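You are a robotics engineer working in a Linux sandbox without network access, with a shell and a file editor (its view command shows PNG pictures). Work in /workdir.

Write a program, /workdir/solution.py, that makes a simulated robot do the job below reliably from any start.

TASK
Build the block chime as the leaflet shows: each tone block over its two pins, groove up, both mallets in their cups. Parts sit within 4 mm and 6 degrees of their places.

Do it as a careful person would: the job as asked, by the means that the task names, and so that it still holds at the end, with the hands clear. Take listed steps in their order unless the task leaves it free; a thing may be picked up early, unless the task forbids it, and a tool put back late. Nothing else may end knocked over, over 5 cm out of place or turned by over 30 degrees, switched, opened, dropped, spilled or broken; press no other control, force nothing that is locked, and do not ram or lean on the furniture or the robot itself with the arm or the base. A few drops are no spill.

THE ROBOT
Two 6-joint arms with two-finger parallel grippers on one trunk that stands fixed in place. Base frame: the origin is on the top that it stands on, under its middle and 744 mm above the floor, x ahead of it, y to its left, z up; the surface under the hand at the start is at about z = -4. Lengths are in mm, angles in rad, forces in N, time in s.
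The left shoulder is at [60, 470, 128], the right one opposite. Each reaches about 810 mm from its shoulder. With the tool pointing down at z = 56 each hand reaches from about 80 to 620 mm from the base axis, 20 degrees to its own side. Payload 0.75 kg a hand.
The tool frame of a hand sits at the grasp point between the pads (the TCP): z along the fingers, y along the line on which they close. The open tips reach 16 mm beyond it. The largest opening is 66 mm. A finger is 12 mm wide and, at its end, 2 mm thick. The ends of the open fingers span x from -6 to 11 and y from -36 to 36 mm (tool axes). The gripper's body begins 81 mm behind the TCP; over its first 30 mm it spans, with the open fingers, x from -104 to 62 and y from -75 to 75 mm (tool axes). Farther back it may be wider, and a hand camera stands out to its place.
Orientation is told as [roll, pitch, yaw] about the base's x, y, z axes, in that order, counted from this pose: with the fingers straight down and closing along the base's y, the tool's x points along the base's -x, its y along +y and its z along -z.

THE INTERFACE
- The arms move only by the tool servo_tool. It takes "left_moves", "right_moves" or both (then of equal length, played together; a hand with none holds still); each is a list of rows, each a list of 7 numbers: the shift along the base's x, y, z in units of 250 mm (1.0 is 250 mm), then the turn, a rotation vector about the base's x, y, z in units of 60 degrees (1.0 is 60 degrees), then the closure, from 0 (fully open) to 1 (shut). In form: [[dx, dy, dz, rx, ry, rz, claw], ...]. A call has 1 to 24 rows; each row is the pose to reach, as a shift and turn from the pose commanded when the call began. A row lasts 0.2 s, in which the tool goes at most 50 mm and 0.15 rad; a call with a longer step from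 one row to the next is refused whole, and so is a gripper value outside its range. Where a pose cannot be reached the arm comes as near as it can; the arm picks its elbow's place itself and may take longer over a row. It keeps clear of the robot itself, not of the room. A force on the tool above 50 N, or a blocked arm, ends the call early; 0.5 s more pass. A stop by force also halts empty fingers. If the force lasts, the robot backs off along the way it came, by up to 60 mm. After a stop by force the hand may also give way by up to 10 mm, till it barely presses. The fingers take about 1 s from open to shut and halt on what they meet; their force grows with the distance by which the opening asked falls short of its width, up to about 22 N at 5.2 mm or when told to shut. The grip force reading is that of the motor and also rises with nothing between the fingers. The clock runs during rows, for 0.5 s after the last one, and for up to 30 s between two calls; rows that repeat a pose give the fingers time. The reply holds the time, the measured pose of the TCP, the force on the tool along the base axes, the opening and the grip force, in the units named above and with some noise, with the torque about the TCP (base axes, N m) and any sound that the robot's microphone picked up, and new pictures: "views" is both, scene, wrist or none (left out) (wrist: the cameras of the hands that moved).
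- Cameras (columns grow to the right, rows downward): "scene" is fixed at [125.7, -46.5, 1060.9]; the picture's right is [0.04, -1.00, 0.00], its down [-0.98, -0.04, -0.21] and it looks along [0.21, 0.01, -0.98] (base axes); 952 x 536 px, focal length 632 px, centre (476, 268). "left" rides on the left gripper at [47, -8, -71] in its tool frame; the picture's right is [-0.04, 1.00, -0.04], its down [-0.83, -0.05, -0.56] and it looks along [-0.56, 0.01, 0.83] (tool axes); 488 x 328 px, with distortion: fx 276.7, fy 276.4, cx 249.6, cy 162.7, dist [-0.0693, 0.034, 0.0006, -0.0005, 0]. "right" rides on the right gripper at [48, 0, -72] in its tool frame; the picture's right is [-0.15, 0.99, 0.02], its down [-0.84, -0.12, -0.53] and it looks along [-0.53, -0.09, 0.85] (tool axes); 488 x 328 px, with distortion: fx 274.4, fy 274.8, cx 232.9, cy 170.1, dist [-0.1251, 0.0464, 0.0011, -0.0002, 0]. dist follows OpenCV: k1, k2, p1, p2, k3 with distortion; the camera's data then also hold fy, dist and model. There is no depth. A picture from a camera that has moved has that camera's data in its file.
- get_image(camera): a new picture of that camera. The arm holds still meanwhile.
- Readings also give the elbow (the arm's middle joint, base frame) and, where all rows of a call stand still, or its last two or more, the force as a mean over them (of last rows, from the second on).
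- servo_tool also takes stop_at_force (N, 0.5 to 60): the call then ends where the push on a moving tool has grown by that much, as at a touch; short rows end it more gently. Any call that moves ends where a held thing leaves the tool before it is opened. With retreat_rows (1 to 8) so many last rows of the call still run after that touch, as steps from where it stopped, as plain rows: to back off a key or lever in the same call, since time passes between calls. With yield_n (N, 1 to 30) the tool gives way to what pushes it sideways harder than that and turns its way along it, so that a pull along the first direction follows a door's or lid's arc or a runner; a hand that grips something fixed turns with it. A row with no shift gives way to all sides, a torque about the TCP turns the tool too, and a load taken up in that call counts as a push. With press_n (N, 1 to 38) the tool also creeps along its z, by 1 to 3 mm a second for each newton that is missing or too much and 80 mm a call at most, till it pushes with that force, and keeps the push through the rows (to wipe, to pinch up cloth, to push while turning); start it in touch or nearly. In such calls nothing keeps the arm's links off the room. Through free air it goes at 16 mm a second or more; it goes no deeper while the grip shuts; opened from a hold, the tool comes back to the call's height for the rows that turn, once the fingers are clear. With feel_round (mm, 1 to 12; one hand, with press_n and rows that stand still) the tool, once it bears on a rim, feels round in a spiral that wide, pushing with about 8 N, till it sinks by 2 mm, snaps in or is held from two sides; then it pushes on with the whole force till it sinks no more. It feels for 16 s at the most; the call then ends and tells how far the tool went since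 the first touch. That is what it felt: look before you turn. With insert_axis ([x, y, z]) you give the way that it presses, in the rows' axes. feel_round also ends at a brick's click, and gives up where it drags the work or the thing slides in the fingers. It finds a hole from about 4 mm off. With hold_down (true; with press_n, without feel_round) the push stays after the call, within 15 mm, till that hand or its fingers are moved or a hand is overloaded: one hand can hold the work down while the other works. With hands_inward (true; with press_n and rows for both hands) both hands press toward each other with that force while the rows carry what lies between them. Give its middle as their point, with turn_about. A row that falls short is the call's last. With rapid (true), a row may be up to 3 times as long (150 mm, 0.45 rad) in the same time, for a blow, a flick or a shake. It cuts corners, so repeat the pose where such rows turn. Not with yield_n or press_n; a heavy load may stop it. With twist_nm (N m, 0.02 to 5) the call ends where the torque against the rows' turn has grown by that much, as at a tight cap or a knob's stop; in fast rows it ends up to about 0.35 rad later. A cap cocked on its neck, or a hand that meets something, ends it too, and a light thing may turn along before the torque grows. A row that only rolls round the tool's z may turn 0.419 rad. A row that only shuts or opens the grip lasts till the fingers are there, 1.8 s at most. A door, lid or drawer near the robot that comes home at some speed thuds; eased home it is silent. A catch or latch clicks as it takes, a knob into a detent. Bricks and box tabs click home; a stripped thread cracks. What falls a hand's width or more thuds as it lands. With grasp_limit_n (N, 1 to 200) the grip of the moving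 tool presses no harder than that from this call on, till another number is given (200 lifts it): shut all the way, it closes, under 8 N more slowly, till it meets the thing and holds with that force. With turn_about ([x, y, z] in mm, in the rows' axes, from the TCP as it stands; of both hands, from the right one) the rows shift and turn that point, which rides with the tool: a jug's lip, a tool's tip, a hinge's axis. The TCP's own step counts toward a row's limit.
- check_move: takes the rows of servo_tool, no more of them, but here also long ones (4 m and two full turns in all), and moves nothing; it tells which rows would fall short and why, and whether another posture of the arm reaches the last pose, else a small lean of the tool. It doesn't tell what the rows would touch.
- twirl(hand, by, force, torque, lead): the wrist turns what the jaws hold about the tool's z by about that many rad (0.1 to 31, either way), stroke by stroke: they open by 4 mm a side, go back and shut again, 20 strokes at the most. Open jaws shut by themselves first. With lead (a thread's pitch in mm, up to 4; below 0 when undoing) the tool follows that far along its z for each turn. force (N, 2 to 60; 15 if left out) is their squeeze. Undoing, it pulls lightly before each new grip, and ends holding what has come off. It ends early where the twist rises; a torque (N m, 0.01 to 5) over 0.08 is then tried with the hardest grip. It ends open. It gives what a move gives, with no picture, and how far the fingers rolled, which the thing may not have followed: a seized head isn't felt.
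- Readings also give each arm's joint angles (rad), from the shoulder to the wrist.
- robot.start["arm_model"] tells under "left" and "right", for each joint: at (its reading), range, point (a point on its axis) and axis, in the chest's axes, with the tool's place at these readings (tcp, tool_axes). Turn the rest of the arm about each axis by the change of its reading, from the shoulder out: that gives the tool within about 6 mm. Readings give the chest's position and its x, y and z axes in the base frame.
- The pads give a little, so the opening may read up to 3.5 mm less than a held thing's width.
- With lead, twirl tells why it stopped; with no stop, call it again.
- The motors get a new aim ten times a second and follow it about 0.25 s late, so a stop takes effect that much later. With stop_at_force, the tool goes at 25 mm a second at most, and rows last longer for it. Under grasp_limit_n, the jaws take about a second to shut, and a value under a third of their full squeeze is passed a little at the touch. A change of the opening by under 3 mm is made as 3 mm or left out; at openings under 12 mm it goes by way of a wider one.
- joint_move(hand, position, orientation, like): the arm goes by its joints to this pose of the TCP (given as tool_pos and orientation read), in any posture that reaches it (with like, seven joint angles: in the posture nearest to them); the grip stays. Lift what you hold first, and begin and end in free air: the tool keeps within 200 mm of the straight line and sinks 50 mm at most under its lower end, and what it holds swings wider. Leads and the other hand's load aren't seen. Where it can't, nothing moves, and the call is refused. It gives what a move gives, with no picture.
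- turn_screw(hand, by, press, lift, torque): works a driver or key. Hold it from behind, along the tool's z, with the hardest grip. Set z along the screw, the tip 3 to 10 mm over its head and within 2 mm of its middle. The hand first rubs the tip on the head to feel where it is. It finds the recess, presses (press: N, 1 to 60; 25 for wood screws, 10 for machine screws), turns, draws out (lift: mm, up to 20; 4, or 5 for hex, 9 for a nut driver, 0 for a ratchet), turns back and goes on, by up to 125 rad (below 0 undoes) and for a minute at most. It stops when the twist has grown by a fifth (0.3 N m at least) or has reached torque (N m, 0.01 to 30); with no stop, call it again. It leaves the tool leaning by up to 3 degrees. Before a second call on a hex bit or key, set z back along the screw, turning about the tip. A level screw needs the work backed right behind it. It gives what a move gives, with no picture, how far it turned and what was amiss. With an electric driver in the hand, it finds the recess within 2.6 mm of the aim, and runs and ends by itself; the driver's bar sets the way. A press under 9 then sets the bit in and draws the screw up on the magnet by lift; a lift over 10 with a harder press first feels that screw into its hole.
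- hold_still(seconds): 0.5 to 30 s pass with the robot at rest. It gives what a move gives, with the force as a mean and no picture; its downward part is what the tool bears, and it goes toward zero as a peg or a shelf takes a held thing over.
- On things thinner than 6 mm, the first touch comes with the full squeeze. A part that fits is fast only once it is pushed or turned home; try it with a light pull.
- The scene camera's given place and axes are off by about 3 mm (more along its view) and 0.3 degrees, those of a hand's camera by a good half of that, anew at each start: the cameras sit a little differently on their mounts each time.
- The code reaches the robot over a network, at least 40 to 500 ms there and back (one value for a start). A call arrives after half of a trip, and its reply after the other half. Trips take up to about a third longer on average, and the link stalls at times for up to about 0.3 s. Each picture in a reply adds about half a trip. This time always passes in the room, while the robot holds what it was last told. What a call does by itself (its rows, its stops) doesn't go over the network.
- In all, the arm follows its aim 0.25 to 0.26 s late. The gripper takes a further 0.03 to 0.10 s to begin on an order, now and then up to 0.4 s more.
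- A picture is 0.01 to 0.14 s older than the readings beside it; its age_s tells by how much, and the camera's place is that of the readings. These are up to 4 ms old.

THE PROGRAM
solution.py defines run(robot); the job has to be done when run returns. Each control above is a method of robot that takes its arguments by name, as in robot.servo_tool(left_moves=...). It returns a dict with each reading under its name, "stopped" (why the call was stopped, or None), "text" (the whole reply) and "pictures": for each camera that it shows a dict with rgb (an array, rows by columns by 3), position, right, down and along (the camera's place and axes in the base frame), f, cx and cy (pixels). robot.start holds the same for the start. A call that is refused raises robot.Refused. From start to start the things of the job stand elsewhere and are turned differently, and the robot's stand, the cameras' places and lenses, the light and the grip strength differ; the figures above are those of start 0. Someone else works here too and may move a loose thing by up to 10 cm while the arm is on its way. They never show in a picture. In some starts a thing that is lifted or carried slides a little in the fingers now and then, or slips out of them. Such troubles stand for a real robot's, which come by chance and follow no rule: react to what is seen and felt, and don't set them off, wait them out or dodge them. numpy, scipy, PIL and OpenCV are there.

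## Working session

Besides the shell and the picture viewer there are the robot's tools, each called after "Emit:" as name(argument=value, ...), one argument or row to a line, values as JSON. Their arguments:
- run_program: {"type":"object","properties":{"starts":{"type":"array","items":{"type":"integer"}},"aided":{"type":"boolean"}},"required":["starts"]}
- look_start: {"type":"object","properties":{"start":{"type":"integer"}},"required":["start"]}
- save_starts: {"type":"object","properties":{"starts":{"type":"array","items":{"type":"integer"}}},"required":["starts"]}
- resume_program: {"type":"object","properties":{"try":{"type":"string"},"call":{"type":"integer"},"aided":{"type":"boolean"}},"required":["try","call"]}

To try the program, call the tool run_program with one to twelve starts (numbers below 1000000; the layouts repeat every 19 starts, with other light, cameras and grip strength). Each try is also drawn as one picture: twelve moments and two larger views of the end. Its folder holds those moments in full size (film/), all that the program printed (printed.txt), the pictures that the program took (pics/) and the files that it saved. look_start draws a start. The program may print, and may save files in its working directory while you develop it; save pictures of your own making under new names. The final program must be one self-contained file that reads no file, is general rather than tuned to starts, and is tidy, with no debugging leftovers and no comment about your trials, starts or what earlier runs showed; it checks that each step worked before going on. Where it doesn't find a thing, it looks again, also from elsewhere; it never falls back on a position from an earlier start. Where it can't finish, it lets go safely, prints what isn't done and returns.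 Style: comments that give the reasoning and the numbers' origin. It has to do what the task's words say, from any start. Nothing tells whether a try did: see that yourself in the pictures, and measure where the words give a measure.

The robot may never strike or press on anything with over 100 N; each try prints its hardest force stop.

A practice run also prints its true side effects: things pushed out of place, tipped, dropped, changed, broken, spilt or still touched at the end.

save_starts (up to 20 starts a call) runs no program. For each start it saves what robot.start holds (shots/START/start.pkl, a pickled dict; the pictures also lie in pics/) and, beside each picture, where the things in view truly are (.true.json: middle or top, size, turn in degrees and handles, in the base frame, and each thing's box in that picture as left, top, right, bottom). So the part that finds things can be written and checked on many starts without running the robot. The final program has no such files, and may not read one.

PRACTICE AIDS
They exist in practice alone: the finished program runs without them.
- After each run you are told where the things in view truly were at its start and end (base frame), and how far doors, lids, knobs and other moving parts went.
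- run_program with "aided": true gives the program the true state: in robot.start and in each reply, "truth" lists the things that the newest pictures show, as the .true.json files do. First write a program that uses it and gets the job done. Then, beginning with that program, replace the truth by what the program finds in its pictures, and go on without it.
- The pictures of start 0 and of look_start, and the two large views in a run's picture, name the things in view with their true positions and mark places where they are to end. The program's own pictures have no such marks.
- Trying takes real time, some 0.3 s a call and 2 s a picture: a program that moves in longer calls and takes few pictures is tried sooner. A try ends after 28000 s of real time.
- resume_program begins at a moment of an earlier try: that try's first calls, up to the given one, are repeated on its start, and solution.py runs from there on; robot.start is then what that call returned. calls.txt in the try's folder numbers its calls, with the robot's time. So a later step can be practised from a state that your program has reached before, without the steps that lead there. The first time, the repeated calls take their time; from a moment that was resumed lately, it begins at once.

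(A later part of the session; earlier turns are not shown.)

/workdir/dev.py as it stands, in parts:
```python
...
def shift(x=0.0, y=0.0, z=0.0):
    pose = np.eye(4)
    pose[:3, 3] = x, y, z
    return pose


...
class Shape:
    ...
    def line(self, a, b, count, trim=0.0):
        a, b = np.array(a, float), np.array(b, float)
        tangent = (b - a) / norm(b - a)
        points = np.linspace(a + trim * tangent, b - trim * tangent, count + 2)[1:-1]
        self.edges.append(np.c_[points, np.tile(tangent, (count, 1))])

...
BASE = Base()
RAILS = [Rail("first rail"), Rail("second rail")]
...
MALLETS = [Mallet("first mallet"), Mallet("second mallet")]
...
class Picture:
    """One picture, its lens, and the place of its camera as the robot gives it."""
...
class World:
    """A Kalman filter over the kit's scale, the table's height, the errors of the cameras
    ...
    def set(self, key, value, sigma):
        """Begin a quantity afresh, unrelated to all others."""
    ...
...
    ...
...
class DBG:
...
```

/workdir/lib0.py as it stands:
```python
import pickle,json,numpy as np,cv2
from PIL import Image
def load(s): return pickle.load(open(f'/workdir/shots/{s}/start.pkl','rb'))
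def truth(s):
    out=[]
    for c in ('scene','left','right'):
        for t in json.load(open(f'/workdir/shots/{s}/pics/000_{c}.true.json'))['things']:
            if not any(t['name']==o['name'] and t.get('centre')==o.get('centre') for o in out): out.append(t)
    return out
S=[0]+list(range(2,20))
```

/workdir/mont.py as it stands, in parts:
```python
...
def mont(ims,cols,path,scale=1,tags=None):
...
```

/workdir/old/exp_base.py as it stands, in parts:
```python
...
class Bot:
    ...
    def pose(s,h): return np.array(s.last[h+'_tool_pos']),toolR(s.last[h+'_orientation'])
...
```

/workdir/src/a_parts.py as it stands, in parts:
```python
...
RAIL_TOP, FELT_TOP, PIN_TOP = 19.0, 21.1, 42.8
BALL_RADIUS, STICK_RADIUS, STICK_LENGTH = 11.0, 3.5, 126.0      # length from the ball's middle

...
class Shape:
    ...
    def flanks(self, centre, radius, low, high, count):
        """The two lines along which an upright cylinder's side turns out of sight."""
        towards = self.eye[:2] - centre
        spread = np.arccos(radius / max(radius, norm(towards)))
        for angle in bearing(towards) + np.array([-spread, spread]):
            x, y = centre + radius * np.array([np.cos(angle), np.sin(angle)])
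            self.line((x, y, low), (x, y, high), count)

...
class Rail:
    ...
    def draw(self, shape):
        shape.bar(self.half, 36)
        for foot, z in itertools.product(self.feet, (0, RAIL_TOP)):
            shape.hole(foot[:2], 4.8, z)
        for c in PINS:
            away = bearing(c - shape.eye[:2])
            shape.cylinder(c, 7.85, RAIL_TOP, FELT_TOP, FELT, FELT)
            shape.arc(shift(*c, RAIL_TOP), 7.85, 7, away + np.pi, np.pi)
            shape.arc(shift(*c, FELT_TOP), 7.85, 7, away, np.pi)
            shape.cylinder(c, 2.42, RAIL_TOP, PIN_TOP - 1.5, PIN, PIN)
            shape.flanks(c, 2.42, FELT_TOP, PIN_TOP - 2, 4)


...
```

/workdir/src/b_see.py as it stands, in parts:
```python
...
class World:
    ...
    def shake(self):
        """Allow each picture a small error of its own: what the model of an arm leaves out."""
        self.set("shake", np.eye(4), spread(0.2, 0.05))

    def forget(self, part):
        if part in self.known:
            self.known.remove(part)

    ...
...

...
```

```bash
        """The values after a step in the filter's coordinates."""
        value = dict(self.value)
        for key in keys:
            old, change = value[key], step[self.rows[key]]
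            value[key] = nudge(old, change) if old.ndim == 2 else old + change
        return value

    def camera(self, picture, value=None):
        """Where the picture was really taken from."""
        value = value or self.value
        if picture.camera == "scene":
            return shift(*value["stand"]) @ picture.pose @ value["scene"] @ value["shake"]
        return self.arms[picture.camera].camera(picture.pose, value) @ value["shake"]

    def camera_slopes(self, picture):
        """How the camera's pose changes with each of the filter's coordinates."""
        keys = ["scene"] if picture.camera == "scene" else self.arms[picture.camera].keys
        here, slopes = self.camera(picture), np.zeros((6, len(self.cov)))
        for key in keys + ["stand", "shake"]:
            for row in self.rows[key]:
                value = self.stepped(1e-3 * (np.arange(len(self.cov)) == row), [key])
                slopes[:, row] = offset(self.camera(picture, value), here) / 1e-3
        return slopes

    def expected_edges(self, picture, value, parts):
        """The edge points of these parts that the picture should show: the index of the part,
        the point in its frame, whether it tells the place along the part, its pixel, the
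        edge's normal there and the step in colour across it."""
        scale, from_world = value["scale"][0], inv(self.camera(picture, value))
        drawn, found = [], []
        for part in self.known:
            pose = from_world @ value[part]
            shape = Shape(inv(pose)[:3, 3] / scale, value[part][2, :3])
            part.draw(shape)
            edges = np.vstack(shape.edges)
            points = apply(pose, edges[:, :3] * scale)
            pixels = picture.project(points)
            shown = picture.shows(pixels)
            if shown.any():
                drawn.append((shape, pose, pixels.min(0) - 40, pixels.max(0) + 40))
            if part in parts:
                ahead = picture.project(points + 0.1 * edges[:, 3:] @ pose[:3, :3].T) - pixels
                found.append(np.c_[np.full(len(edges), parts.index(part)), edges[:, :4], points,
                                   pixels, ahead[:, 1], -ahead[:, 0]][shown])
        owner, local, along, points, pixels, normals = np.split(np.vstack(found), [1, 4, 5, 8, 10], 1)
        normals = normals / (norm(normals, axis=1, keepdims=True) + 1e-12)

        # One ray at the edge tells whether it is hidden, two on each side what colours meet.
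        aside = np.c_[normals / picture.focal, np.zeros(len(points))] * points[:, 2:]
        rays = points + np.array([0, -2, -0.7, 0.7, 2])[:, None, None] * aside
        nearest, seen = np.full(rays.shape[:2], np.inf), np.full(rays.shape[:2], TABLE)
        for shape, pose, low, high in drawn:
            near = ((pixels > low) & (pixels < high)).all(1)
            depth, material = shape.cast(rays[:, near].reshape(-1, 3) @ pose[:3, :3] / scale)
            closer = depth.reshape(5, -1) < nearest[:, near]
            seen[:, near] = np.where(closer, material.reshape(5, -1), seen[:, near])
            nearest[:, near] = np.minimum(depth.reshape(5, -1), nearest[:, near])
        keep = (((1 - nearest[0]) * norm(points, axis=1) < 1)
                & (seen[1] == seen[2]) & (seen[2] != seen[3]) & (seen[3] == seen[4]))
        contrast = np.log((PALETTE[seen[3]] + 10) / (PALETTE[seen[2]] + 10))
        return [column[keep] for column in (owner[:, 0].astype(int), local,
                                            abs(along[:, 0]) < 0.7, pixels, normals, contrast)]

    def edge_slopes(self, picture, value, camera_slopes, parts, owner, local, normals):
        """The edge points' pixels, and how far along its normal each moves with each of the
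        filter's coordinates."""
        camera, scale = self.camera(picture, value), value["scale"][0]
        poses = np.array([value[part] for part in parts])[owner]
        arms = np.einsum("nij,nj->ni", poses[:, :3, :3], local * scale)
        sight = arms + poses[:, :3, 3] - camera[:3, 3]
        points = sight @ camera[:3, :3]
        across = normals * picture.focal / points[:, 2:]
        gradient = np.c_[across, -(across * points[:, :2]).sum(1) / points[:, 2]] @ camera[:3, :3].T
        slopes = -np.c_[gradient, np.cross(sight, gradient)] @ camera_slopes
        columns = np.array([self.rows[part] for part in parts])[owner]
        np.put_along_axis(slopes, columns, np.c_[gradient, np.cross(arms, gradient)], 1)
        slopes[:, self.rows["scale"][0]] = (gradient * arms).sum(1) / scale
        return picture.project(points), slopes

    def match(self, picture, parts, step=None):
        """Fit the estimate to the edges of these parts, without taking the result over.

        Edges are first sought as far off as the uncertainty allows, then ever closer.
        Gives the new values, their covariance and a Sighting for each part."""
        step = np.zeros(len(self.cov)) if step is None else step
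        prior, camera_slopes = inv(self.cov), self.camera_slopes(picture)
        value = self.stepped(step, self.rows)
        for narrowing in 0.6 ** np.arange(7):
            owner, local, lengthwise, pixels, normals, contrast = self.expected_edges(
                picture, value, parts)
            if not len(owner):
                return self.value, self.cov, {part: Sighting() for part in parts}
            geometry = camera_slopes, parts, owner, local, normals
            slopes = self.edge_slopes(picture, value, *geometry)[1]
            doubt = np.sqrt((slopes @ self.cov * slopes).sum(1))
            radius = np.maximum(2.5, narrowing * np.minimum(2.5 * doubt + 2, 30))
            shifts = picture.find_edges(pixels, normals, contrast, radius)
            found = ~np.isnan(shifts)
            edges = pixels + np.nan_to_num(shifts)[:, None] * normals
            for tightening in (2, 3, 4, 5):
                pixels, slopes = self.edge_slopes(picture, value, *geometry)
                miss = ((edges - pixels) * normals).sum(1)
                width = radius / tightening
                # An edge is found to 0.1 px, but neighbours share their errors: count 0.7 px.
                weighted = slopes.T * (found / (1 + (miss / width) ** 2) ** 2 / (2 * width ** 2))
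                information = prior + weighted @ slopes
                step = np.linalg.solve(information, weighted @ (miss + slopes @ step))
                value = self.stepped(step, self.rows)
            if radius.max() <= 2.5 and narrowing < 1:
                break
        agrees, cov = found & (abs(miss) < 0.8), inv(information)
        DBG.edges = pixels, edges, found, agrees, owner, local, miss, normals  #DBG
        return value, (cov + cov.T) / 2, {
            part: Sighting(part, local[owner == i], lengthwise[owner == i], agrees[owner == i])
            for i, part in enumerate(parts)}

    def observe(self, picture, parts):
        """Learn from the parts that the picture shows where they are expected; gives a
        Sighting for each."""
        self.shake()
        if not parts:
            return {}
        result = self.match(picture, parts)
        if picture.camera != "scene":
            # A wrist not yet measured may point further off than edges are sought.
            rows = self.rows[picture.camera, "joints"][3:5]
            if self.cov[rows, rows].max() > (1.5 * DEG) ** 2:
                for guess in itertools.product((-4 * DEG, 4 * DEG), repeat=2):
                    step = np.zeros(len(self.cov))
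                    step[rows] = guess
                    result = max(result, self.match(picture, parts, step),
                                 key=lambda fit: sum(s.hits for s in fit[2].values()))
        value, cov, sightings = result
        fitting = [part for part in parts if sightings[part].fits]
        if fitting and any(s.count and not s.fits for s in sightings.values()):
            step = np.zeros(len(self.cov))
            if picture.camera != "scene":
                key = picture.camera, "joints"
                step[self.rows[key]] = value[key] - self.value[key]
            value, cov, again = self.match(picture, fitting, step)
            sightings.update(again)
        if fitting:
            self.value, self.cov = value, cov
        return sightings

    def search(self, picture, part, lies):
        """Seek a part all over the picture; `lies` lists the ways it may lie, each as a pose
        over the origin, the height of its upper face and that pose's uncertainty."""
        self.forget(part)
        taken = [self.value[other] for other in self.known if type(other) is type(part)]
        self.known.append(part)
        best = None
        for lie, face_height, sigma in lies:
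            for pose in likely_places(picture, self.camera(picture), part, lie, face_height,
                                      self.scale, 5):
                if any(norm(pose[:3, 3] - other[:3, 3]) < 15 for other in taken):
                    continue
                self.set(part, pose, sigma)
                value, cov, sightings = self.match(picture, [part])
                sighting = sightings[part]
                DBG.cand(part, pose, value, sighting)  #DBG
                if (sighting.whole and (best is None or sighting.share > best[0])
                        and all(norm(value[part][:3, 3] - other[:3, 3]) > 15 for other in taken)):
                    best = sighting.share, value, cov
                if best and best[0] > 0.8:
                    break
        if best:
            _, self.value, self.cov = best
        else:
            self.forget(part)
        return best is not None


class Sighting:
    """How well a picture bears out the edges expected of one part."""

    def __init__(self, part=None, points=(), lengthwise=(), agrees=()):
        self.count, self.hits = len(agrees), int(np.sum(agrees))
        self.share = self.hits / max(self.count, 1)
        marks = []
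        if isinstance(part, Mallet):
            marks = [norm(points, axis=1) < BALL_RADIUS + 0.5]
        elif part:
            # A bar slid along itself, or one of another length, still fits at its long sides,
            # so the edges that run across it are judged on their own, for each half.
            marks = [lengthwise & (points[:, 0] * side > 0) for side in (-1, 1)]
        shares = [agrees[mark].mean() for mark in marks if mark.sum() >= 5]
        self.fits = min([self.share] + shares) >= 0.45
        self.confirmed = self.fits and self.hits >= 20
        self.refuted = not self.fits and self.count >= 25
        self.whole = (self.hits >= 18 and len(shares) == len(marks)
                      and min([self.share] + shares) >= 0.55)
        self.shares = shares  #DBG


def usual_lie(part, scale):
    """How a part waits to be used: flat on the table, a mallet upright in its holder."""
    if isinstance(part, Mallet):
        height = (STICK_LENGTH + 5) * scale
        return shift(z=height), height, spread((4, 4, 1.5), (2, 2, 1))
    return np.eye(4), 2 * part.half[2] * scale, spread((4, 4, 0.3), (0.1, 0.1, 3))


E
cat > src/z_dbg.py <<'E'


# ==== development only ====
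import pickle, time, traceback
class DBG:
    ncc = {}; verbose = False; lines = []; edges = None; hook = None; ncall = 0
    @staticmethod
    def log(*a):
        with np.printoptions(precision=2, suppress=True, linewidth=200):
            s = f'[{DBG.ncall}] ' + ' '.join(f'{x:.2f}' if isinstance(x, (float, np.floating)) else str(x) for x in a)
        DBG.lines.append(s)
        if DBG.verbose: print(s)
    @staticmethod
    def P(T): return f'({T[0,3]:.1f},{T[1,3]:.1f},{T[2,3]:.1f} y{bearing(T[:3,0])/DEG:.1f} t{np.arccos(np.clip(T[2,2],-1,1))/DEG:.1f})'
    @staticmethod
    def S(s): return f'{s.hits}/{s.count}' + ('' if s.fits else '!') + ('' if min([1]+s.shares) > .7 else str([round(float(x),2) for x in s.shares]))
    @staticmethod
    def cand(part, pose, value, s):
        DBG.log('   cand', part.name, DBG.ncc.get(pose.tobytes(), 0.), DBG.P(value[part]), 's', round(value['scale'][0], 3).__str__(), DBG.S(s), s.whole)
E
cat > build.py <<'E'
import glob,sys,re
fs=sorted(glob.glob('/workdir/src/[a-y]_*.py'));body=''.join(open(f).read() for f in fs)
dev=body+open('/workdir/src/z_dbg.py').read()
final=''.join(l for l in body.splitlines(True) if '#DBG' not in l)
open('/workdir/dev.py','w').write(dev);open('/workdir/final.py','w').write(final)
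if len(sys.argv)>1: open('/workdir/solution.py','w').write(final if sys.argv[1]=='final' else dev)
E
cat > t_find.py <<'E'
import sys,time
from dev import *
from lib0 import load,truth,S
def tname(p): return 'chime base' if p is BASE else 'pinned rail' if p in RAILS else 'mallet' if p in MALLETS else p.name.split()[0]+' grooved tone block'
if __name__=='__main__':
  ss=[int(a) for a in sys.argv[1:] if a!='v'];DBG.verbose='v' in sys.argv
  for s in ss:
    st=load(s);tr=truth(s);w=World();pic=Picture('scene',st['pictures']['scene']);t0=time.time();out=[];DBG.lines=[]
    for p in PARTS:
        ok=w.search(pic,p,[usual_lie(p,w.scale)])
        ts=[t for t in tr if t['name']==tname(p)]
        if ok and ts:
            e=min(norm(w.value[p][:2,3]-t['centre'][:2]) for t in ts);out.append(f'{e:.0f}' if e<16 else f'WRONG({p.name},{e:.0f})')
        else: out.append('?' if ok else '-'+p.name.replace('first ','').replace('second ','')[:3])
    t1=time.time();L=find_leaflets(pic,w.camera(pic))
    print(s,' '.join(out),f"s {w.scale:.3f}/{[t['size'][0]/299.3 for t in tr if t['name']=='chime base'][0]:.3f} {t1-t0:.0f}+{time.time()-t1:.0f}s",[l[12:] for l in DBG.lines if 'leaflet' in l],[(round(t['centre'][0]-t['size'][1]/2),t['centre'][1],t['size'][0]) for t in tr if t['name']=='leaflet'],flush=True)
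E
export OMP_NUM_THREADS=1; python build.py; python t_find.py 2 v
```

```text
[0]    cand base 0.69 (403.1,-216.0,0.0 y-89.4 t0.0) s 0.942 157/160 True
[0]    cand first rail 0.75 (187.4,-135.4,-0.0 y89.4 t0.0) s 0.941 97/124[0.69, 0.64] True
[0]    cand first rail 0.60 (83.8,-179.3,-0.0 y82.3 t0.0) s 0.942 97/125[0.62, 0.7] True
[0]    cand first rail 0.56 (187.8,-97.7,-0.0 y89.5 t0.0) s 0.942 57/125![0.44, 0.34] False
[0]    cand first rail 0.56 (187.3,-173.2,-0.0 y89.4 t0.0) s 0.942 58/125![0.34, 0.45] False
[0]    cand first rail 0.49 (79.3,-216.7,-0.0 y82.3 t0.0) s 0.942 55/120![0.35, 0.45] False
[0]    cand second rail 0.60 (83.8,-179.1,-0.0 y82.3 t0.0) s 0.941 97/125[0.62, 0.7] True
[0]    cand second rail 0.57 (187.7,-97.5,-0.0 y89.5 t0.0) s 0.941 59/120![0.56, 0.34] False
[0]    cand second rail 0.57 (187.1,-173.1,-0.0 y89.4 t0.0) s 0.941 59/110![0.34, 0.7] False
[0]    cand second rail 0.49 (78.4,-216.4,-0.0 y82.2 t0.0) s 0.942 55/120![0.35, 0.45] False
[0]    cand red block 0.58 (482.5,-400.5,0.0 y-2.0 t0.0) s 0.941 119/119 True
[0]    cand orange block 0.59 (250.3,-108.1,-0.0 y107.1 t0.0) s 0.941 91/91 True
[0]    cand yellow block 0.53 (385.7,-3.4,0.0 y172.9 t0.0) s 0.941 96/120![0.0, 1.0] False
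[0]    cand yellow block 0.46 (244.1,-87.5,-0.0 y106.9 t0.0) s 0.941 52/79![0.29] False
[0]    cand green block 0.64 (380.9,-2.9,-0.0 y172.9 t0.0) s 0.941 120/120 True
[0]    cand blue block 0.56 (217.0,-318.7,-0.0 y46.8 t0.0) s 0.941 120/120 True
[0]    cand purple block 0.71 (356.7,78.0,-0.0 y-0.2 t0.0) s 0.941 120/120 True
[0]    cand first mallet 0.80 (254.9,-497.0,123.2 y-0.0 t0.5) s 0.941 35/69 False
[0]    cand first mallet 0.55 (255.6,-435.1,123.1 y0.0 t0.2) s 0.941 26/71![0.68] False
[0]    cand first mallet 0.51 (-12.5,-705.1,123.3 y-0.0 t0.0) s 0.941 0/70![0.0] False
[0]    cand first mallet 0.49 (629.3,343.4,123.4 y0.0 t0.7) s 0.941 4/71![0.07] False
[0]    cand first mallet 0.49 (386.3,-305.6,123.4 y-0.0 t0.0) s 0.941 14/55![0.67] False
[0]    cand second mallet 0.80 (254.9,-497.0,123.2 y-0.0 t0.5) s 0.941 35/69 False
[0]    cand second mallet 0.55 (255.6,-435.1,123.1 y0.0 t0.2) s 0.941 26/71![0.68] False
[0]    cand second mallet 0.51 (-12.5,-705.1,123.3 y-0.0 t0.0) s 0.941 0/70![0.0] False
[0]    cand second mallet 0.49 (629.3,343.4,123.4 y0.0 t0.7) s 0.941 4/71![0.07] False
[0]    cand second mallet 0.49 (386.3,-305.6,123.4 y-0.0 t0.0) s 0.941 14/55![0.67] False
[0] leaflet 0.46 [ 528. -108.] 444
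[0] leaflet 0.36 [504. 476.] 460
[0] leaflet 0.22 [ 512. -972.] 444
2 3 4 4 3 3 -yel 3 4 4 -mal -mal s 0.941/0.946 11+2s ['0.46 [ 528. -108.] 444', '0.36 [504. 476.] 460', '0.22 [ 512. -972.] 444'] [(498, 472.0, 442.0)]
```

```bash
cd /workdir && export OMP_NUM_THREADS=1 && cat > viz.py <<'E'
import numpy as np,cv2
def overlay(pic,edges,k=2,box=None):
    rgb=pic.rgb.copy();rgb[pic.clear==0]=rgb[pic.clear==0]*.7+(0,0,70)
    x0,y0,x1,y1=box or (0,0,rgb.shape[1],rgb.shape[0]);x0=max(x0,0);y0=max(y0,0)
    im=cv2.resize(rgb[y0:y1,x0:x1].astype(np.uint8),None,fx=k,fy=k,interpolation=cv2.INTER_CUBIC)
    if edges is None: return im
    px,e,found,ag=edges[:4]
    f=lambda p:tuple((((p-(x0,y0)+.5)*k-.5)*16).astype(int).tolist())
    for p,q,fo,a in zip(px,e,found,ag):
        cv2.circle(im,f(p),20,(0,255,0) if a else (255,0,255),-1,cv2.LINE_AA,4)
        if fo and not a: cv2.line(im,f(p),f(q),(255,255,255),1,cv2.LINE_AA,4)
    return im
E
cat > t1.py <<'E'
from dev import *;import dev
from lib0 import load,truth;from viz import *;from mont import mont
ims=[]
for s in (2,21,50,28):
    st=load(s);w=World();pic=Picture('scene',st['pictures']['scene'])
    for p in (BASE,RAILS[0]): w.search(pic,p,[usual_lie(p,w.scale)])
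    w.match(pic,[RAILS[0]]);c=DBG.edges[0].mean(0).astype(int);ims.append(overlay(pic,DBG.edges,6,(c[0]-80,c[1]-25,c[0]+80,c[1]+25)))
    t=[t for t in truth(s) if t['name']=='mallet']
    for m,tt in zip(MALLETS,t):
        lie,h,sg=usual_lie(m,w.scale);w.set(m,shift(*tt['centre'][:2])@lie,sg);w.known.append(m)
    w.match(pic,MALLETS[:len(t)]);c=DBG.edges[0].mean(0).astype(int);ims.append(overlay(pic,DBG.edges,6,(c[0]-60,c[1]-25,c[0]+60,c[1]+25)))
mont(ims,2,'v/m1.png')
E
python t1.py
```

```text
(no output)
```

View /workdir/v/m1.png

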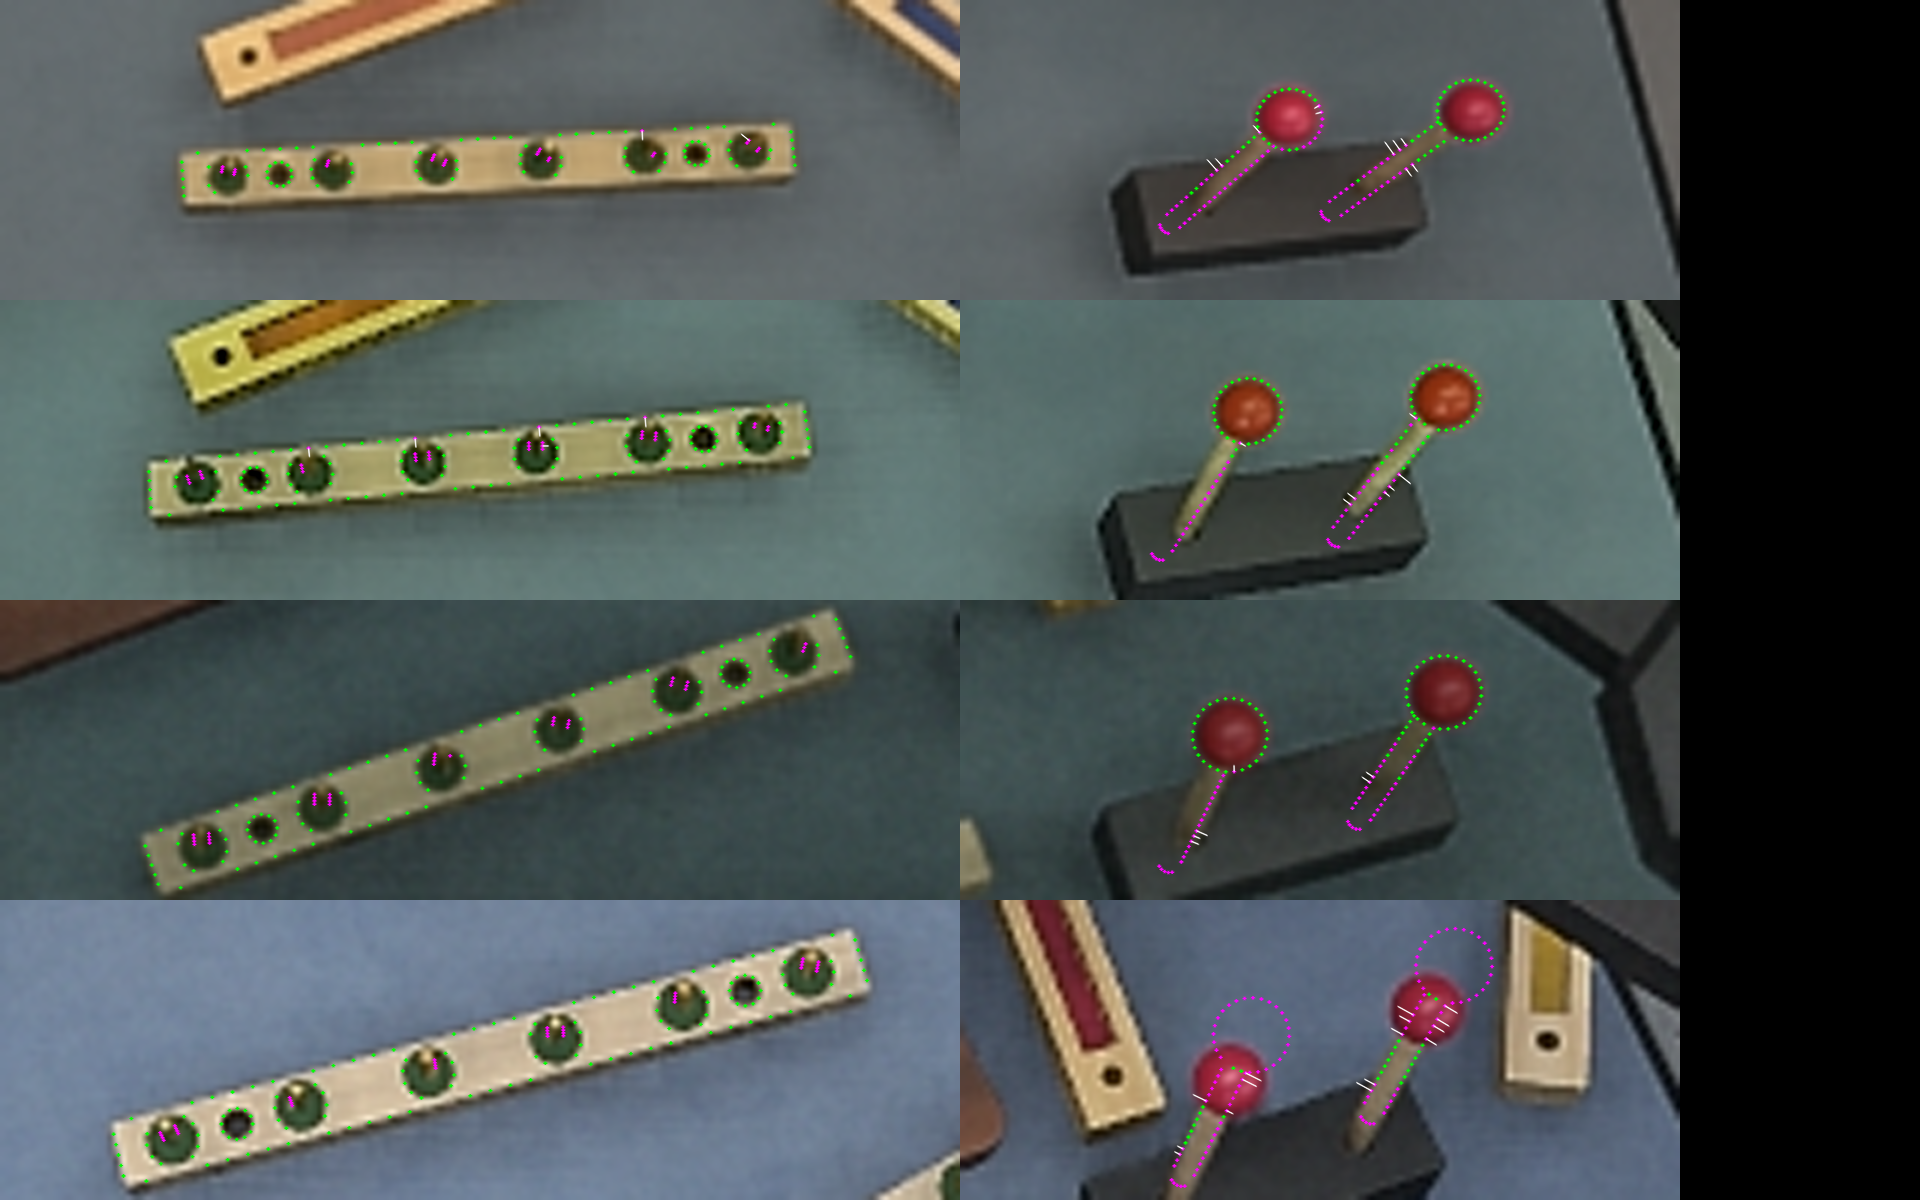

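```bash
cd /workdir && export OMP_NUM_THREADS=1 && python - <<'E'
from lib0 import *
for s in S+[28]:
    tr=truth(s);b=[t for t in tr if t['name']=='chime base'][0];sc=b['size'][0]/299.3
    print(s,round(sc,3),[(t['centre'][:2],round(t['size'][0]/sc,1),round(t['size'][2]/sc,1),round((t['foot_top_z'][0]-b['foot_top_z'][0]),1),t['tilt']) for t in tr if t['name']=='mallet'])
print(load(28)['pictures']['scene']['position'])
E
python t_find.py 28 v | grep -E "base|mallet|^28" | head -8
```

```text
0 1.039 [([287.0, -331.0], 22.1, 136.7, 5.0, 1), ([291.0, -399.0], 22.1, 136.7, 5.0, 1)]
2 0.946 [([253.0, -439.0], 22.2, 136.4, 5.0, 2), ([254.0, -501.0], 22.2, 136.4, 5.0, 1)]
3 1.046 [([249.0, -336.0], 22.0, 136.7, 5.0, 2), ([250.0, -403.0], 22.0, 136.7, 5.0, 2)]
4 0.986 [([252.0, -340.0], 22.3, 137.0, 5.0, 2), ([254.0, -402.0], 22.3, 137.0, 5.0, 2)]
5 1.079 [([306.0, -432.0], 22.2, 136.2, 5.0, 2), ([314.0, -501.0], 22.2, 136.2, 5.0, 2)]
6 0.929 [([283.0, -346.0], 21.5, 136.7, 4.0, 2), ([285.0, -407.0], 21.5, 136.7, 5.0, 2)]
7 1.002 [([230.0, -429.0], 21.9, 136.7, 4.0, 3)]
8 0.942 [([248.0, -346.0], 22.3, 136.9, 4.0, 2), ([245.0, -408.0], 22.3, 136.9, 4.0, 1)]
9 1.076 [([267.0, -316.0], 22.3, 136.6, 5.0, 2), ([273.0, -385.0], 22.3, 136.6, 5.0, 2)]
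10 1.073 [([251.0, -362.0], 22.4, 137.1, 5.0, 2), ([252.0, -430.0], 22.4, 137.1, 5.0, 2)]
11 1.066 [([212.0, -403.0], 21.6, 137.0, 5.0, 1), ([209.0, -472.0], 21.6, 137.0, 5.0, 1)]
12 1.019 [([265.0, -326.0], 21.6, 136.4, 4.0, 1), ([267.0, -392.0], 21.6, 136.4, 5.0, 1)]
13 1.069 [([271.0, -339.0], 22.4, 136.6, 5.0, 1), ([272.0, -408.0], 22.4, 136.6, 6.0, 1)]
14 1.042 [([224.0, -371.0], 22.1, 136.2, 5.0, 1), ([223.0, -439.0], 22.1, 136.2, 5.0, 2)]
15 0.962 [([296.0, -403.0], 21.8, 136.1, 4.0, 2), ([299.0, -466.0], 21.8, 136.1, 4.0, 1)]
16 1.002 [([280.0, -412.0], 21.9, 136.7, 5.0, 2), ([282.0, -478.0], 21.9, 136.7, 5.0, 1)]
17 0.966 [([268.0, -338.0], 21.7, 136.7, 4.0, 2), ([269.0, -401.0], 21.7, 136.7, 4.0, 1)]
18 1.029 [([252.0, -334.0], 22.4, 137.0, 5.0, 1), ([252.0, -401.0], 22.4, 137.0, 5.0, 1)]
19 1.039 [([287.0, -331.0], 22.1, 136.7, 5.0, 1), ([291.0, -399.0], 22.1, 136.7, 5.0, 1)]
28 1.076 [([267.0, -316.0], 22.3, 136.6, 5.0, 2), ([273.0, -385.0], 22.3, 136.6, 5.0, 2)]
[-149.    64.4 1445. ]
[0]    cand base 0.49 (363.3,-89.7,0.0 y99.7 t0.0) s 1.071 230/235 True
[0]    cand first mallet 0.75 (262.2,-372.8,140.2 y-0.0 t0.6) s 1.071 37/68 False
[0]    cand first mallet 0.50 (212.6,-709.8,140.2 y-0.0 t0.0) s 1.071 15/71![0.54] False
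[0]    cand first mallet 0.49 (283.9,307.7,140.3 y0.0 t0.1) s 1.07 9/66![0.33] False
[0]    cand first mallet 0.48 (256.5,-305.0,140.2 y-0.0 t0.0) s 1.071 30/67! False
[0]    cand first mallet 0.45 (575.6,-652.0,140.3 y0.0 t0.0) s 1.071 9/70![0.33] False
[0]    cand second mallet 0.75 (262.2,-372.8,140.2 y-0.0 t0.6) s 1.071 37/68 False
[0]    cand second mallet 0.50 (212.6,-709.8,140.2 y-0.0 t0.0) s 1.071 15/71![0.54] False
```

```bash
cd /workdir && export OMP_NUM_THREADS=1 && cat > ed.py <<'E'
def sub(f,a,b):
    f='/workdir/src/'+f;s=open(f).read();assert s.count(a)==1,(s.count(a),a);open(f,'w').write(s.replace(a,b))
E
python - <<'E'
from ed import sub
sub('a_parts.py','''            shape.flanks(c, 2.42, FELT_TOP, PIN_TOP - 2, 4)''','''            if norm(shape.eye) < 400:       # from further off a pin is under 3 px wide
                shape.flanks(c, 2.42, FELT_TOP, PIN_TOP - 2, 4)''')
sub('a_parts.py','11.0, 3.5, 126.0','11.0, 3.5, 125.7')
sub('b_see.py','''    def forget(self, part):''','''    def suppose(self, picture, part, pose, sigma, held=False):
        """Enter a part at a pose that was worked out from this picture's camera, and so shares
        the camera's errors: all of them if it is held, else those along the table."""
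        shared = self.camera_slopes(picture)
        shared[:3] += np.cross(shared[3:].T, pose[:3, 3] - self.camera(picture)[:3, 3]).T
        if not held:
            shared[2:5] = 0
        self.set(part, pose, sigma)
        mixing = np.eye(len(self.cov))
        mixing[self.rows[part], :shared.shape[1]] += shared
        self.cov = mixing @ self.cov @ mixing.T
        if part not in self.known:
            self.known.append(part)

    def forget(self, part):''')
sub('b_see.py','''        self.known.append(part)
        best = None''','''        best = None''')
sub('b_see.py','''                self.set(part, pose, sigma)
                value, cov''','''                self.suppose(picture, part, pose, sigma)
                value, cov''')
sub('b_see.py','''        self.shake()
        if not parts:''','''        if not parts:''')
sub('b_see.py','''        self.count, self.hits = len(agrees), int(np.sum(agrees))
        self.share = self.hits / max(self.count, 1)
        marks = []
        if isinstance(part, Mallet):
            marks = [norm(points, axis=1) < BALL_RADIUS + 0.5]
        elif part:''','''        marks = []
        if isinstance(part, Mallet):
            # The stick is partly in a socket and often faint; the ball decides.
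            agrees = agrees[norm(points, axis=1) < BALL_RADIUS + 0.5]
        elif part:''')
sub('b_see.py','''        shares = [agrees''','''        self.count, self.hits = len(agrees), int(np.sum(agrees))
        self.share = self.hits / max(self.count, 1)
        shares = [agrees''')
sub('b_see.py','''self.fits and self.hits >= 20
        self.refuted = not self.fits and self.count >= 25''','''self.fits and self.hits >= 15
        self.refuted = not self.fits and self.count >= 20''')
E
python build.py; (python t_find.py 0 2 3 4 5 6 7 8 9 10 11 12 13 14 15 16 17 18 19 > o1.txt &  python t_find.py 21 22 23 24 25 26 27 28 29 30 31 32 33 34 35 36 37 38 40 50 > o2.txt; wait); cat o1.txt o2.txt | tr -d "'" | sed 's/\.0//g; s/  */ /g' | cut -c1-210
```

```text
0 -bas 10 9 9 8 8 -gre 8 7 -mal -mal s 139/139 12+2s [0.42 [ 576. -108.] 412, 0.31 [496. 580.] 380, 0.24 [ 584. -860.] 396] [(568, -94, 394)]
2 3 3 3 1 2 2 2 2 2 4 3 s 0.938/0.946 13+2s [0.46 [ 528. -116.] 444, 0.38 [496. 460.] 444, 0.23 [ 472. -956.] 444] [(498, 472, 442)]
3 9 7 6 -red -ora -yel 10 -blu 6 7 6 s 131/146 12+2s [0.41 [512. 564.] 428, 0.37 [ 480. -860.] 428, 0.36 [ 616. -116.] 460] [(539, -127, 431)]
4 -bas 1 0 -red 1 1 -gre -blu -pur 4 WRONG(second mallet,203) s 0.980/0.986 11+2s [0.36 [ 552. -132.] 412, 0.27 [ 520. -876.] 396, 0.24 [520. 556.] 396] [(547, -119, 398)]
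5 1 2 3 3 2 -yel 1 1 1 2 2 s 179/179 12+2s [0.50 [ 584. -196.] 412, 0.31 [504. 484.] 380] [(500, 499, 395)]
6 8 9 9 -red -ora 11 8 -blu 10 9 -mal s 0.926/0.929 14+2s [0.43 [496. 572.] 444, 0.40 [544. -92.] 444, 0.36 [ 552. -860.] 428] [(553, -86, 436)]
7 -bas 1 1 2 2 3 -gre 4 2 3 -mal s 105/102 12+2s [0.44 [ 536. -108.] 412] [(530, -111, 396)]
8 -bas 7 6 -red 7 -yel -gre -blu -pur 8 7 s 0.938/0.942 13+2s [0.45 [ 512. -204.] 444, 0.41 [536. 540.] 428, 0.33 [ 472. -876.] 396] [(513, -195, 426)]
9 -bas 10 -rai 7 8 6 8 5 8 7 7 s 168/176 12+2s [0.45 [544. -68.] 428, 0.27 [488. 588.] 396] [(536, -65, 432)]
10 -bas 7 -rai 8 7 -yel 6 -blu 7 5 -mal s 171/173 12+2s [0.41 [ 544. -156.] 396, 0.30 [ 504. -884.] 380, 0.24 [536. 548.] 396] [(546, -162, 396)]
11 2 3 3 3 4 3 4 -blu 4 2 4 s 166/166 12+2s [0.45 [ 504. -204.] 460, 0.34 [512. 460.] 396] [(509, 483, 453), (503, -207, 453)]
12 WRONG(base,37) WRONG(first rail,35) -rai WRONG(red block,34) WRONG(orange block,655) -yel -gre WRONG(blue block,35) WRONG(purple block,41) WRONG(first mallet,32) WRONG(second mallet,30) s 103/119 12+2s [0.45
13 -bas 5 4 -red -ora 5 3 5 -pur 5 -mal s 166/169 13+2s [0.45 [512. 572.] 428, 0.44 [ 544. -132.] 428, 0.31 [ 536. -860.] 396] [(546, -131, 414)]
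14 5 5 5 -red -ora -yel -gre 5 -pur 4 3 s 138/142 13+2s [0.42 [ 520. -140.] 380] [(520, -158, 429)]
15 3 4 5 -red -ora -yel 6 4 -pur 2 -mal s 0.955/0.962 12+2s [0.45 [ 568. -204.] 412, 0.31 [512. 508.] 396, 0.26 [ 584. -924.] 380] [(572, -204, 400)]
16 -bas 4 4 4 5 2 5 3 -pur 2 2 s 106/102 11+2s [0.46 [ 544. -172.] 444, 0.27 [512. 476.] 380] [(540, -168, 434)]
17 -bas 5 4 5 -ora -yel -gre -blu 6 8 -mal s 0.956/0.966 12+2s [0.43 [536. -44.] 412, 0.25 [504. 556.] 380] [(540, -37, 415)]
18 -bas -rai -rai 6 -ora 5 -gre 4 5 5 -mal s 124/129 11+2s [0.38 [552. -84.] 412, 0.29 [512. 564.] 380] [(552, -95, 401)]
19 8 8 8 10 5 10 6 6 -pur 8 -mal s 133/139 12+2s [0.47 [ 568. -100.] 412, 0.34 [552. 620.] 396, 0.23 [ 576. -844.] 380] [(568, -94, 394)]
21 7 6 6 -red 7 -yel -gre 8 -pur 10 12 s 0.936/0.946 13+2s [0.44 [ 504. -956.] 428, 0.43 [488. 476.] 444, 0.38 [ 520. -100.] 444] [(522, -101, 442)]
22 1 1 1 3 -ora -yel -gre 3 3 1 1 s 138/146 11+2s [0.42 [520. 564.] 428, 0.32 [ 544. -116.] 428, 0.26 [ 496. -844.] 380] [(539, -127, 431)]
23 -bas 5 5 4 3 -yel -gre -blu 4 6 7 s 0.981/0.986 11+2s [0.40 [ 544. -124.] 396, 0.31 [ 512. -868.] 380, 0.26 [520. 572.] 412] [(547, -119, 398)]
24 -bas 8 8 6 9 7 7 -blu -pur 2 -mal s 174/179 12+2s [0.42 [ 576. -188.] 396, 0.24 [ 608. -932.] 380] [(582, -186, 395)]
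25 -bas 6 7 -red -ora 10 6 -blu 8 -mal -mal s 0.927/0.929 12+2s [0.46 [504. 564.] 444, 0.42 [ 552. -108.] 444, 0.32 [ 552. -860.] 412] [(553, -86, 436)]
26 -bas 7 7 -red 6 -yel -gre 10 5 6 -mal s 108/102 12+2s [0.46 [ 472. -932.] 396, 0.45 [560. 524.] 396, 0.40 [ 536. -124.] 396] [(530, -111, 396)]
27 -bas 5 5 -red 4 4 -gre -blu -pur 6 4 s 0.943/0.942 13+2s [0.46 [ 512. -188.] 428, 0.28 [544. 524.] 380, 0.28 [ 480. -868.] 380] [(513, -195, 426)]
28 12 10 11 -red -ora -yel -gre -blu -pur 9 9 s 168/176 13+2s [0.38 [464. 588.] 428, 0.37 [ 536. -828.] 412, 0.36 [528. -76.] 444] [(536, -65, 432)]
29 -bas 13 -rai -red 15 -yel 15 16 WRONG(purple block,18) -mal -mal s 167/173 12+2s [0.46 [528. 524.] 396, 0.44 [ 536. -172.] 396, 0.34 [ 496. -908.] 396] [(546, -162, 396)]
30 -bas 10 10 -red -ora -yel -gre -blu -pur 12 10 s 160/166 13+2s [0.48 [520. 484.] 460, 0.45 [ 512. -204.] 444, 0.38 [ 440. -948.] 460] [(503, -207, 453)]
31 -bas 2 2 1 -ora 1 3 4 4 3 -mal s 114/119 12+2s [0.41 [536. -76.] 428] [(542, -74, 425)]
32 7 7 7 6 -ora 5 -gre 5 -pur 6 7 s 171/169 13+2s [0.40 [ 544. -124.] 412, 0.24 [608. 780.] 412] [(546, -131, 414)]
33 -bas 10 10 8 -ora 7 -gre -blu -pur 5 7 s 137/142 13+2s [0.47 [ 512. -148.] 428] [(520, -158, 429)]
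34 6 5 4 -red -ora 5 4 4 4 5 4 s 0.955/0.962 13+2s [0.46 [ 568. -212.] 396, 0.32 [ 576. -924.] 412, 0.31 [512. 508.] 380] [(572, -204, 400)]
35 3 2 2 3 2 -yel 1 4 1 5 3 s 0.999/102 12+2s [0.43 [ 544. -164.] 444, 0.37 [504. 500.] 444, 0.31 [ 560. -916.] 380] [(540, -168, 434)]
36 6 6 6 6 6 -yel 6 -blu -pur 7 7 s 0.962/0.966 11+2s [0.49 [536. -36.] 428, 0.32 [496. 580.] 412, 0.27 [ 544. -852.] 396] [(540, -37, 415)]
37 -bas 1 1 -red -ora -yel 1 1 2 2 2 s 128/129 11+2s [0.36 [ 560. -108.] 396, 0.32 [ 512. -876.] 396, 0.27 [528. 556.] 380] [(552, -95, 401)]
38 6 8 8 9 5 9 6 5 7 8 -mal s 135/139 12+2s [0.46 [568. -92.] 396, 0.36 [496. 588.] 380, 0.28 [ 576. -836.] 396] [(568, -94, 394)]
40 1 1 1 3 1 -yel 3 1 2 3 4 s 0.935/0.946 12+2s [0.48 [ 528. -116.] 444, 0.34 [496. 468.] 460, 0.26 [ 504. -844.] 380] [(498, 472, 442)]
50 -bas 9 9 -red -ora -yel 10 10 9 10 7 s 116/119 11+2s [0.42 [ 528. -860.] 428, 0.36 [544. -92.] 428, 0.35 [496. 572.] 428] [(542, -74, 425)]
```

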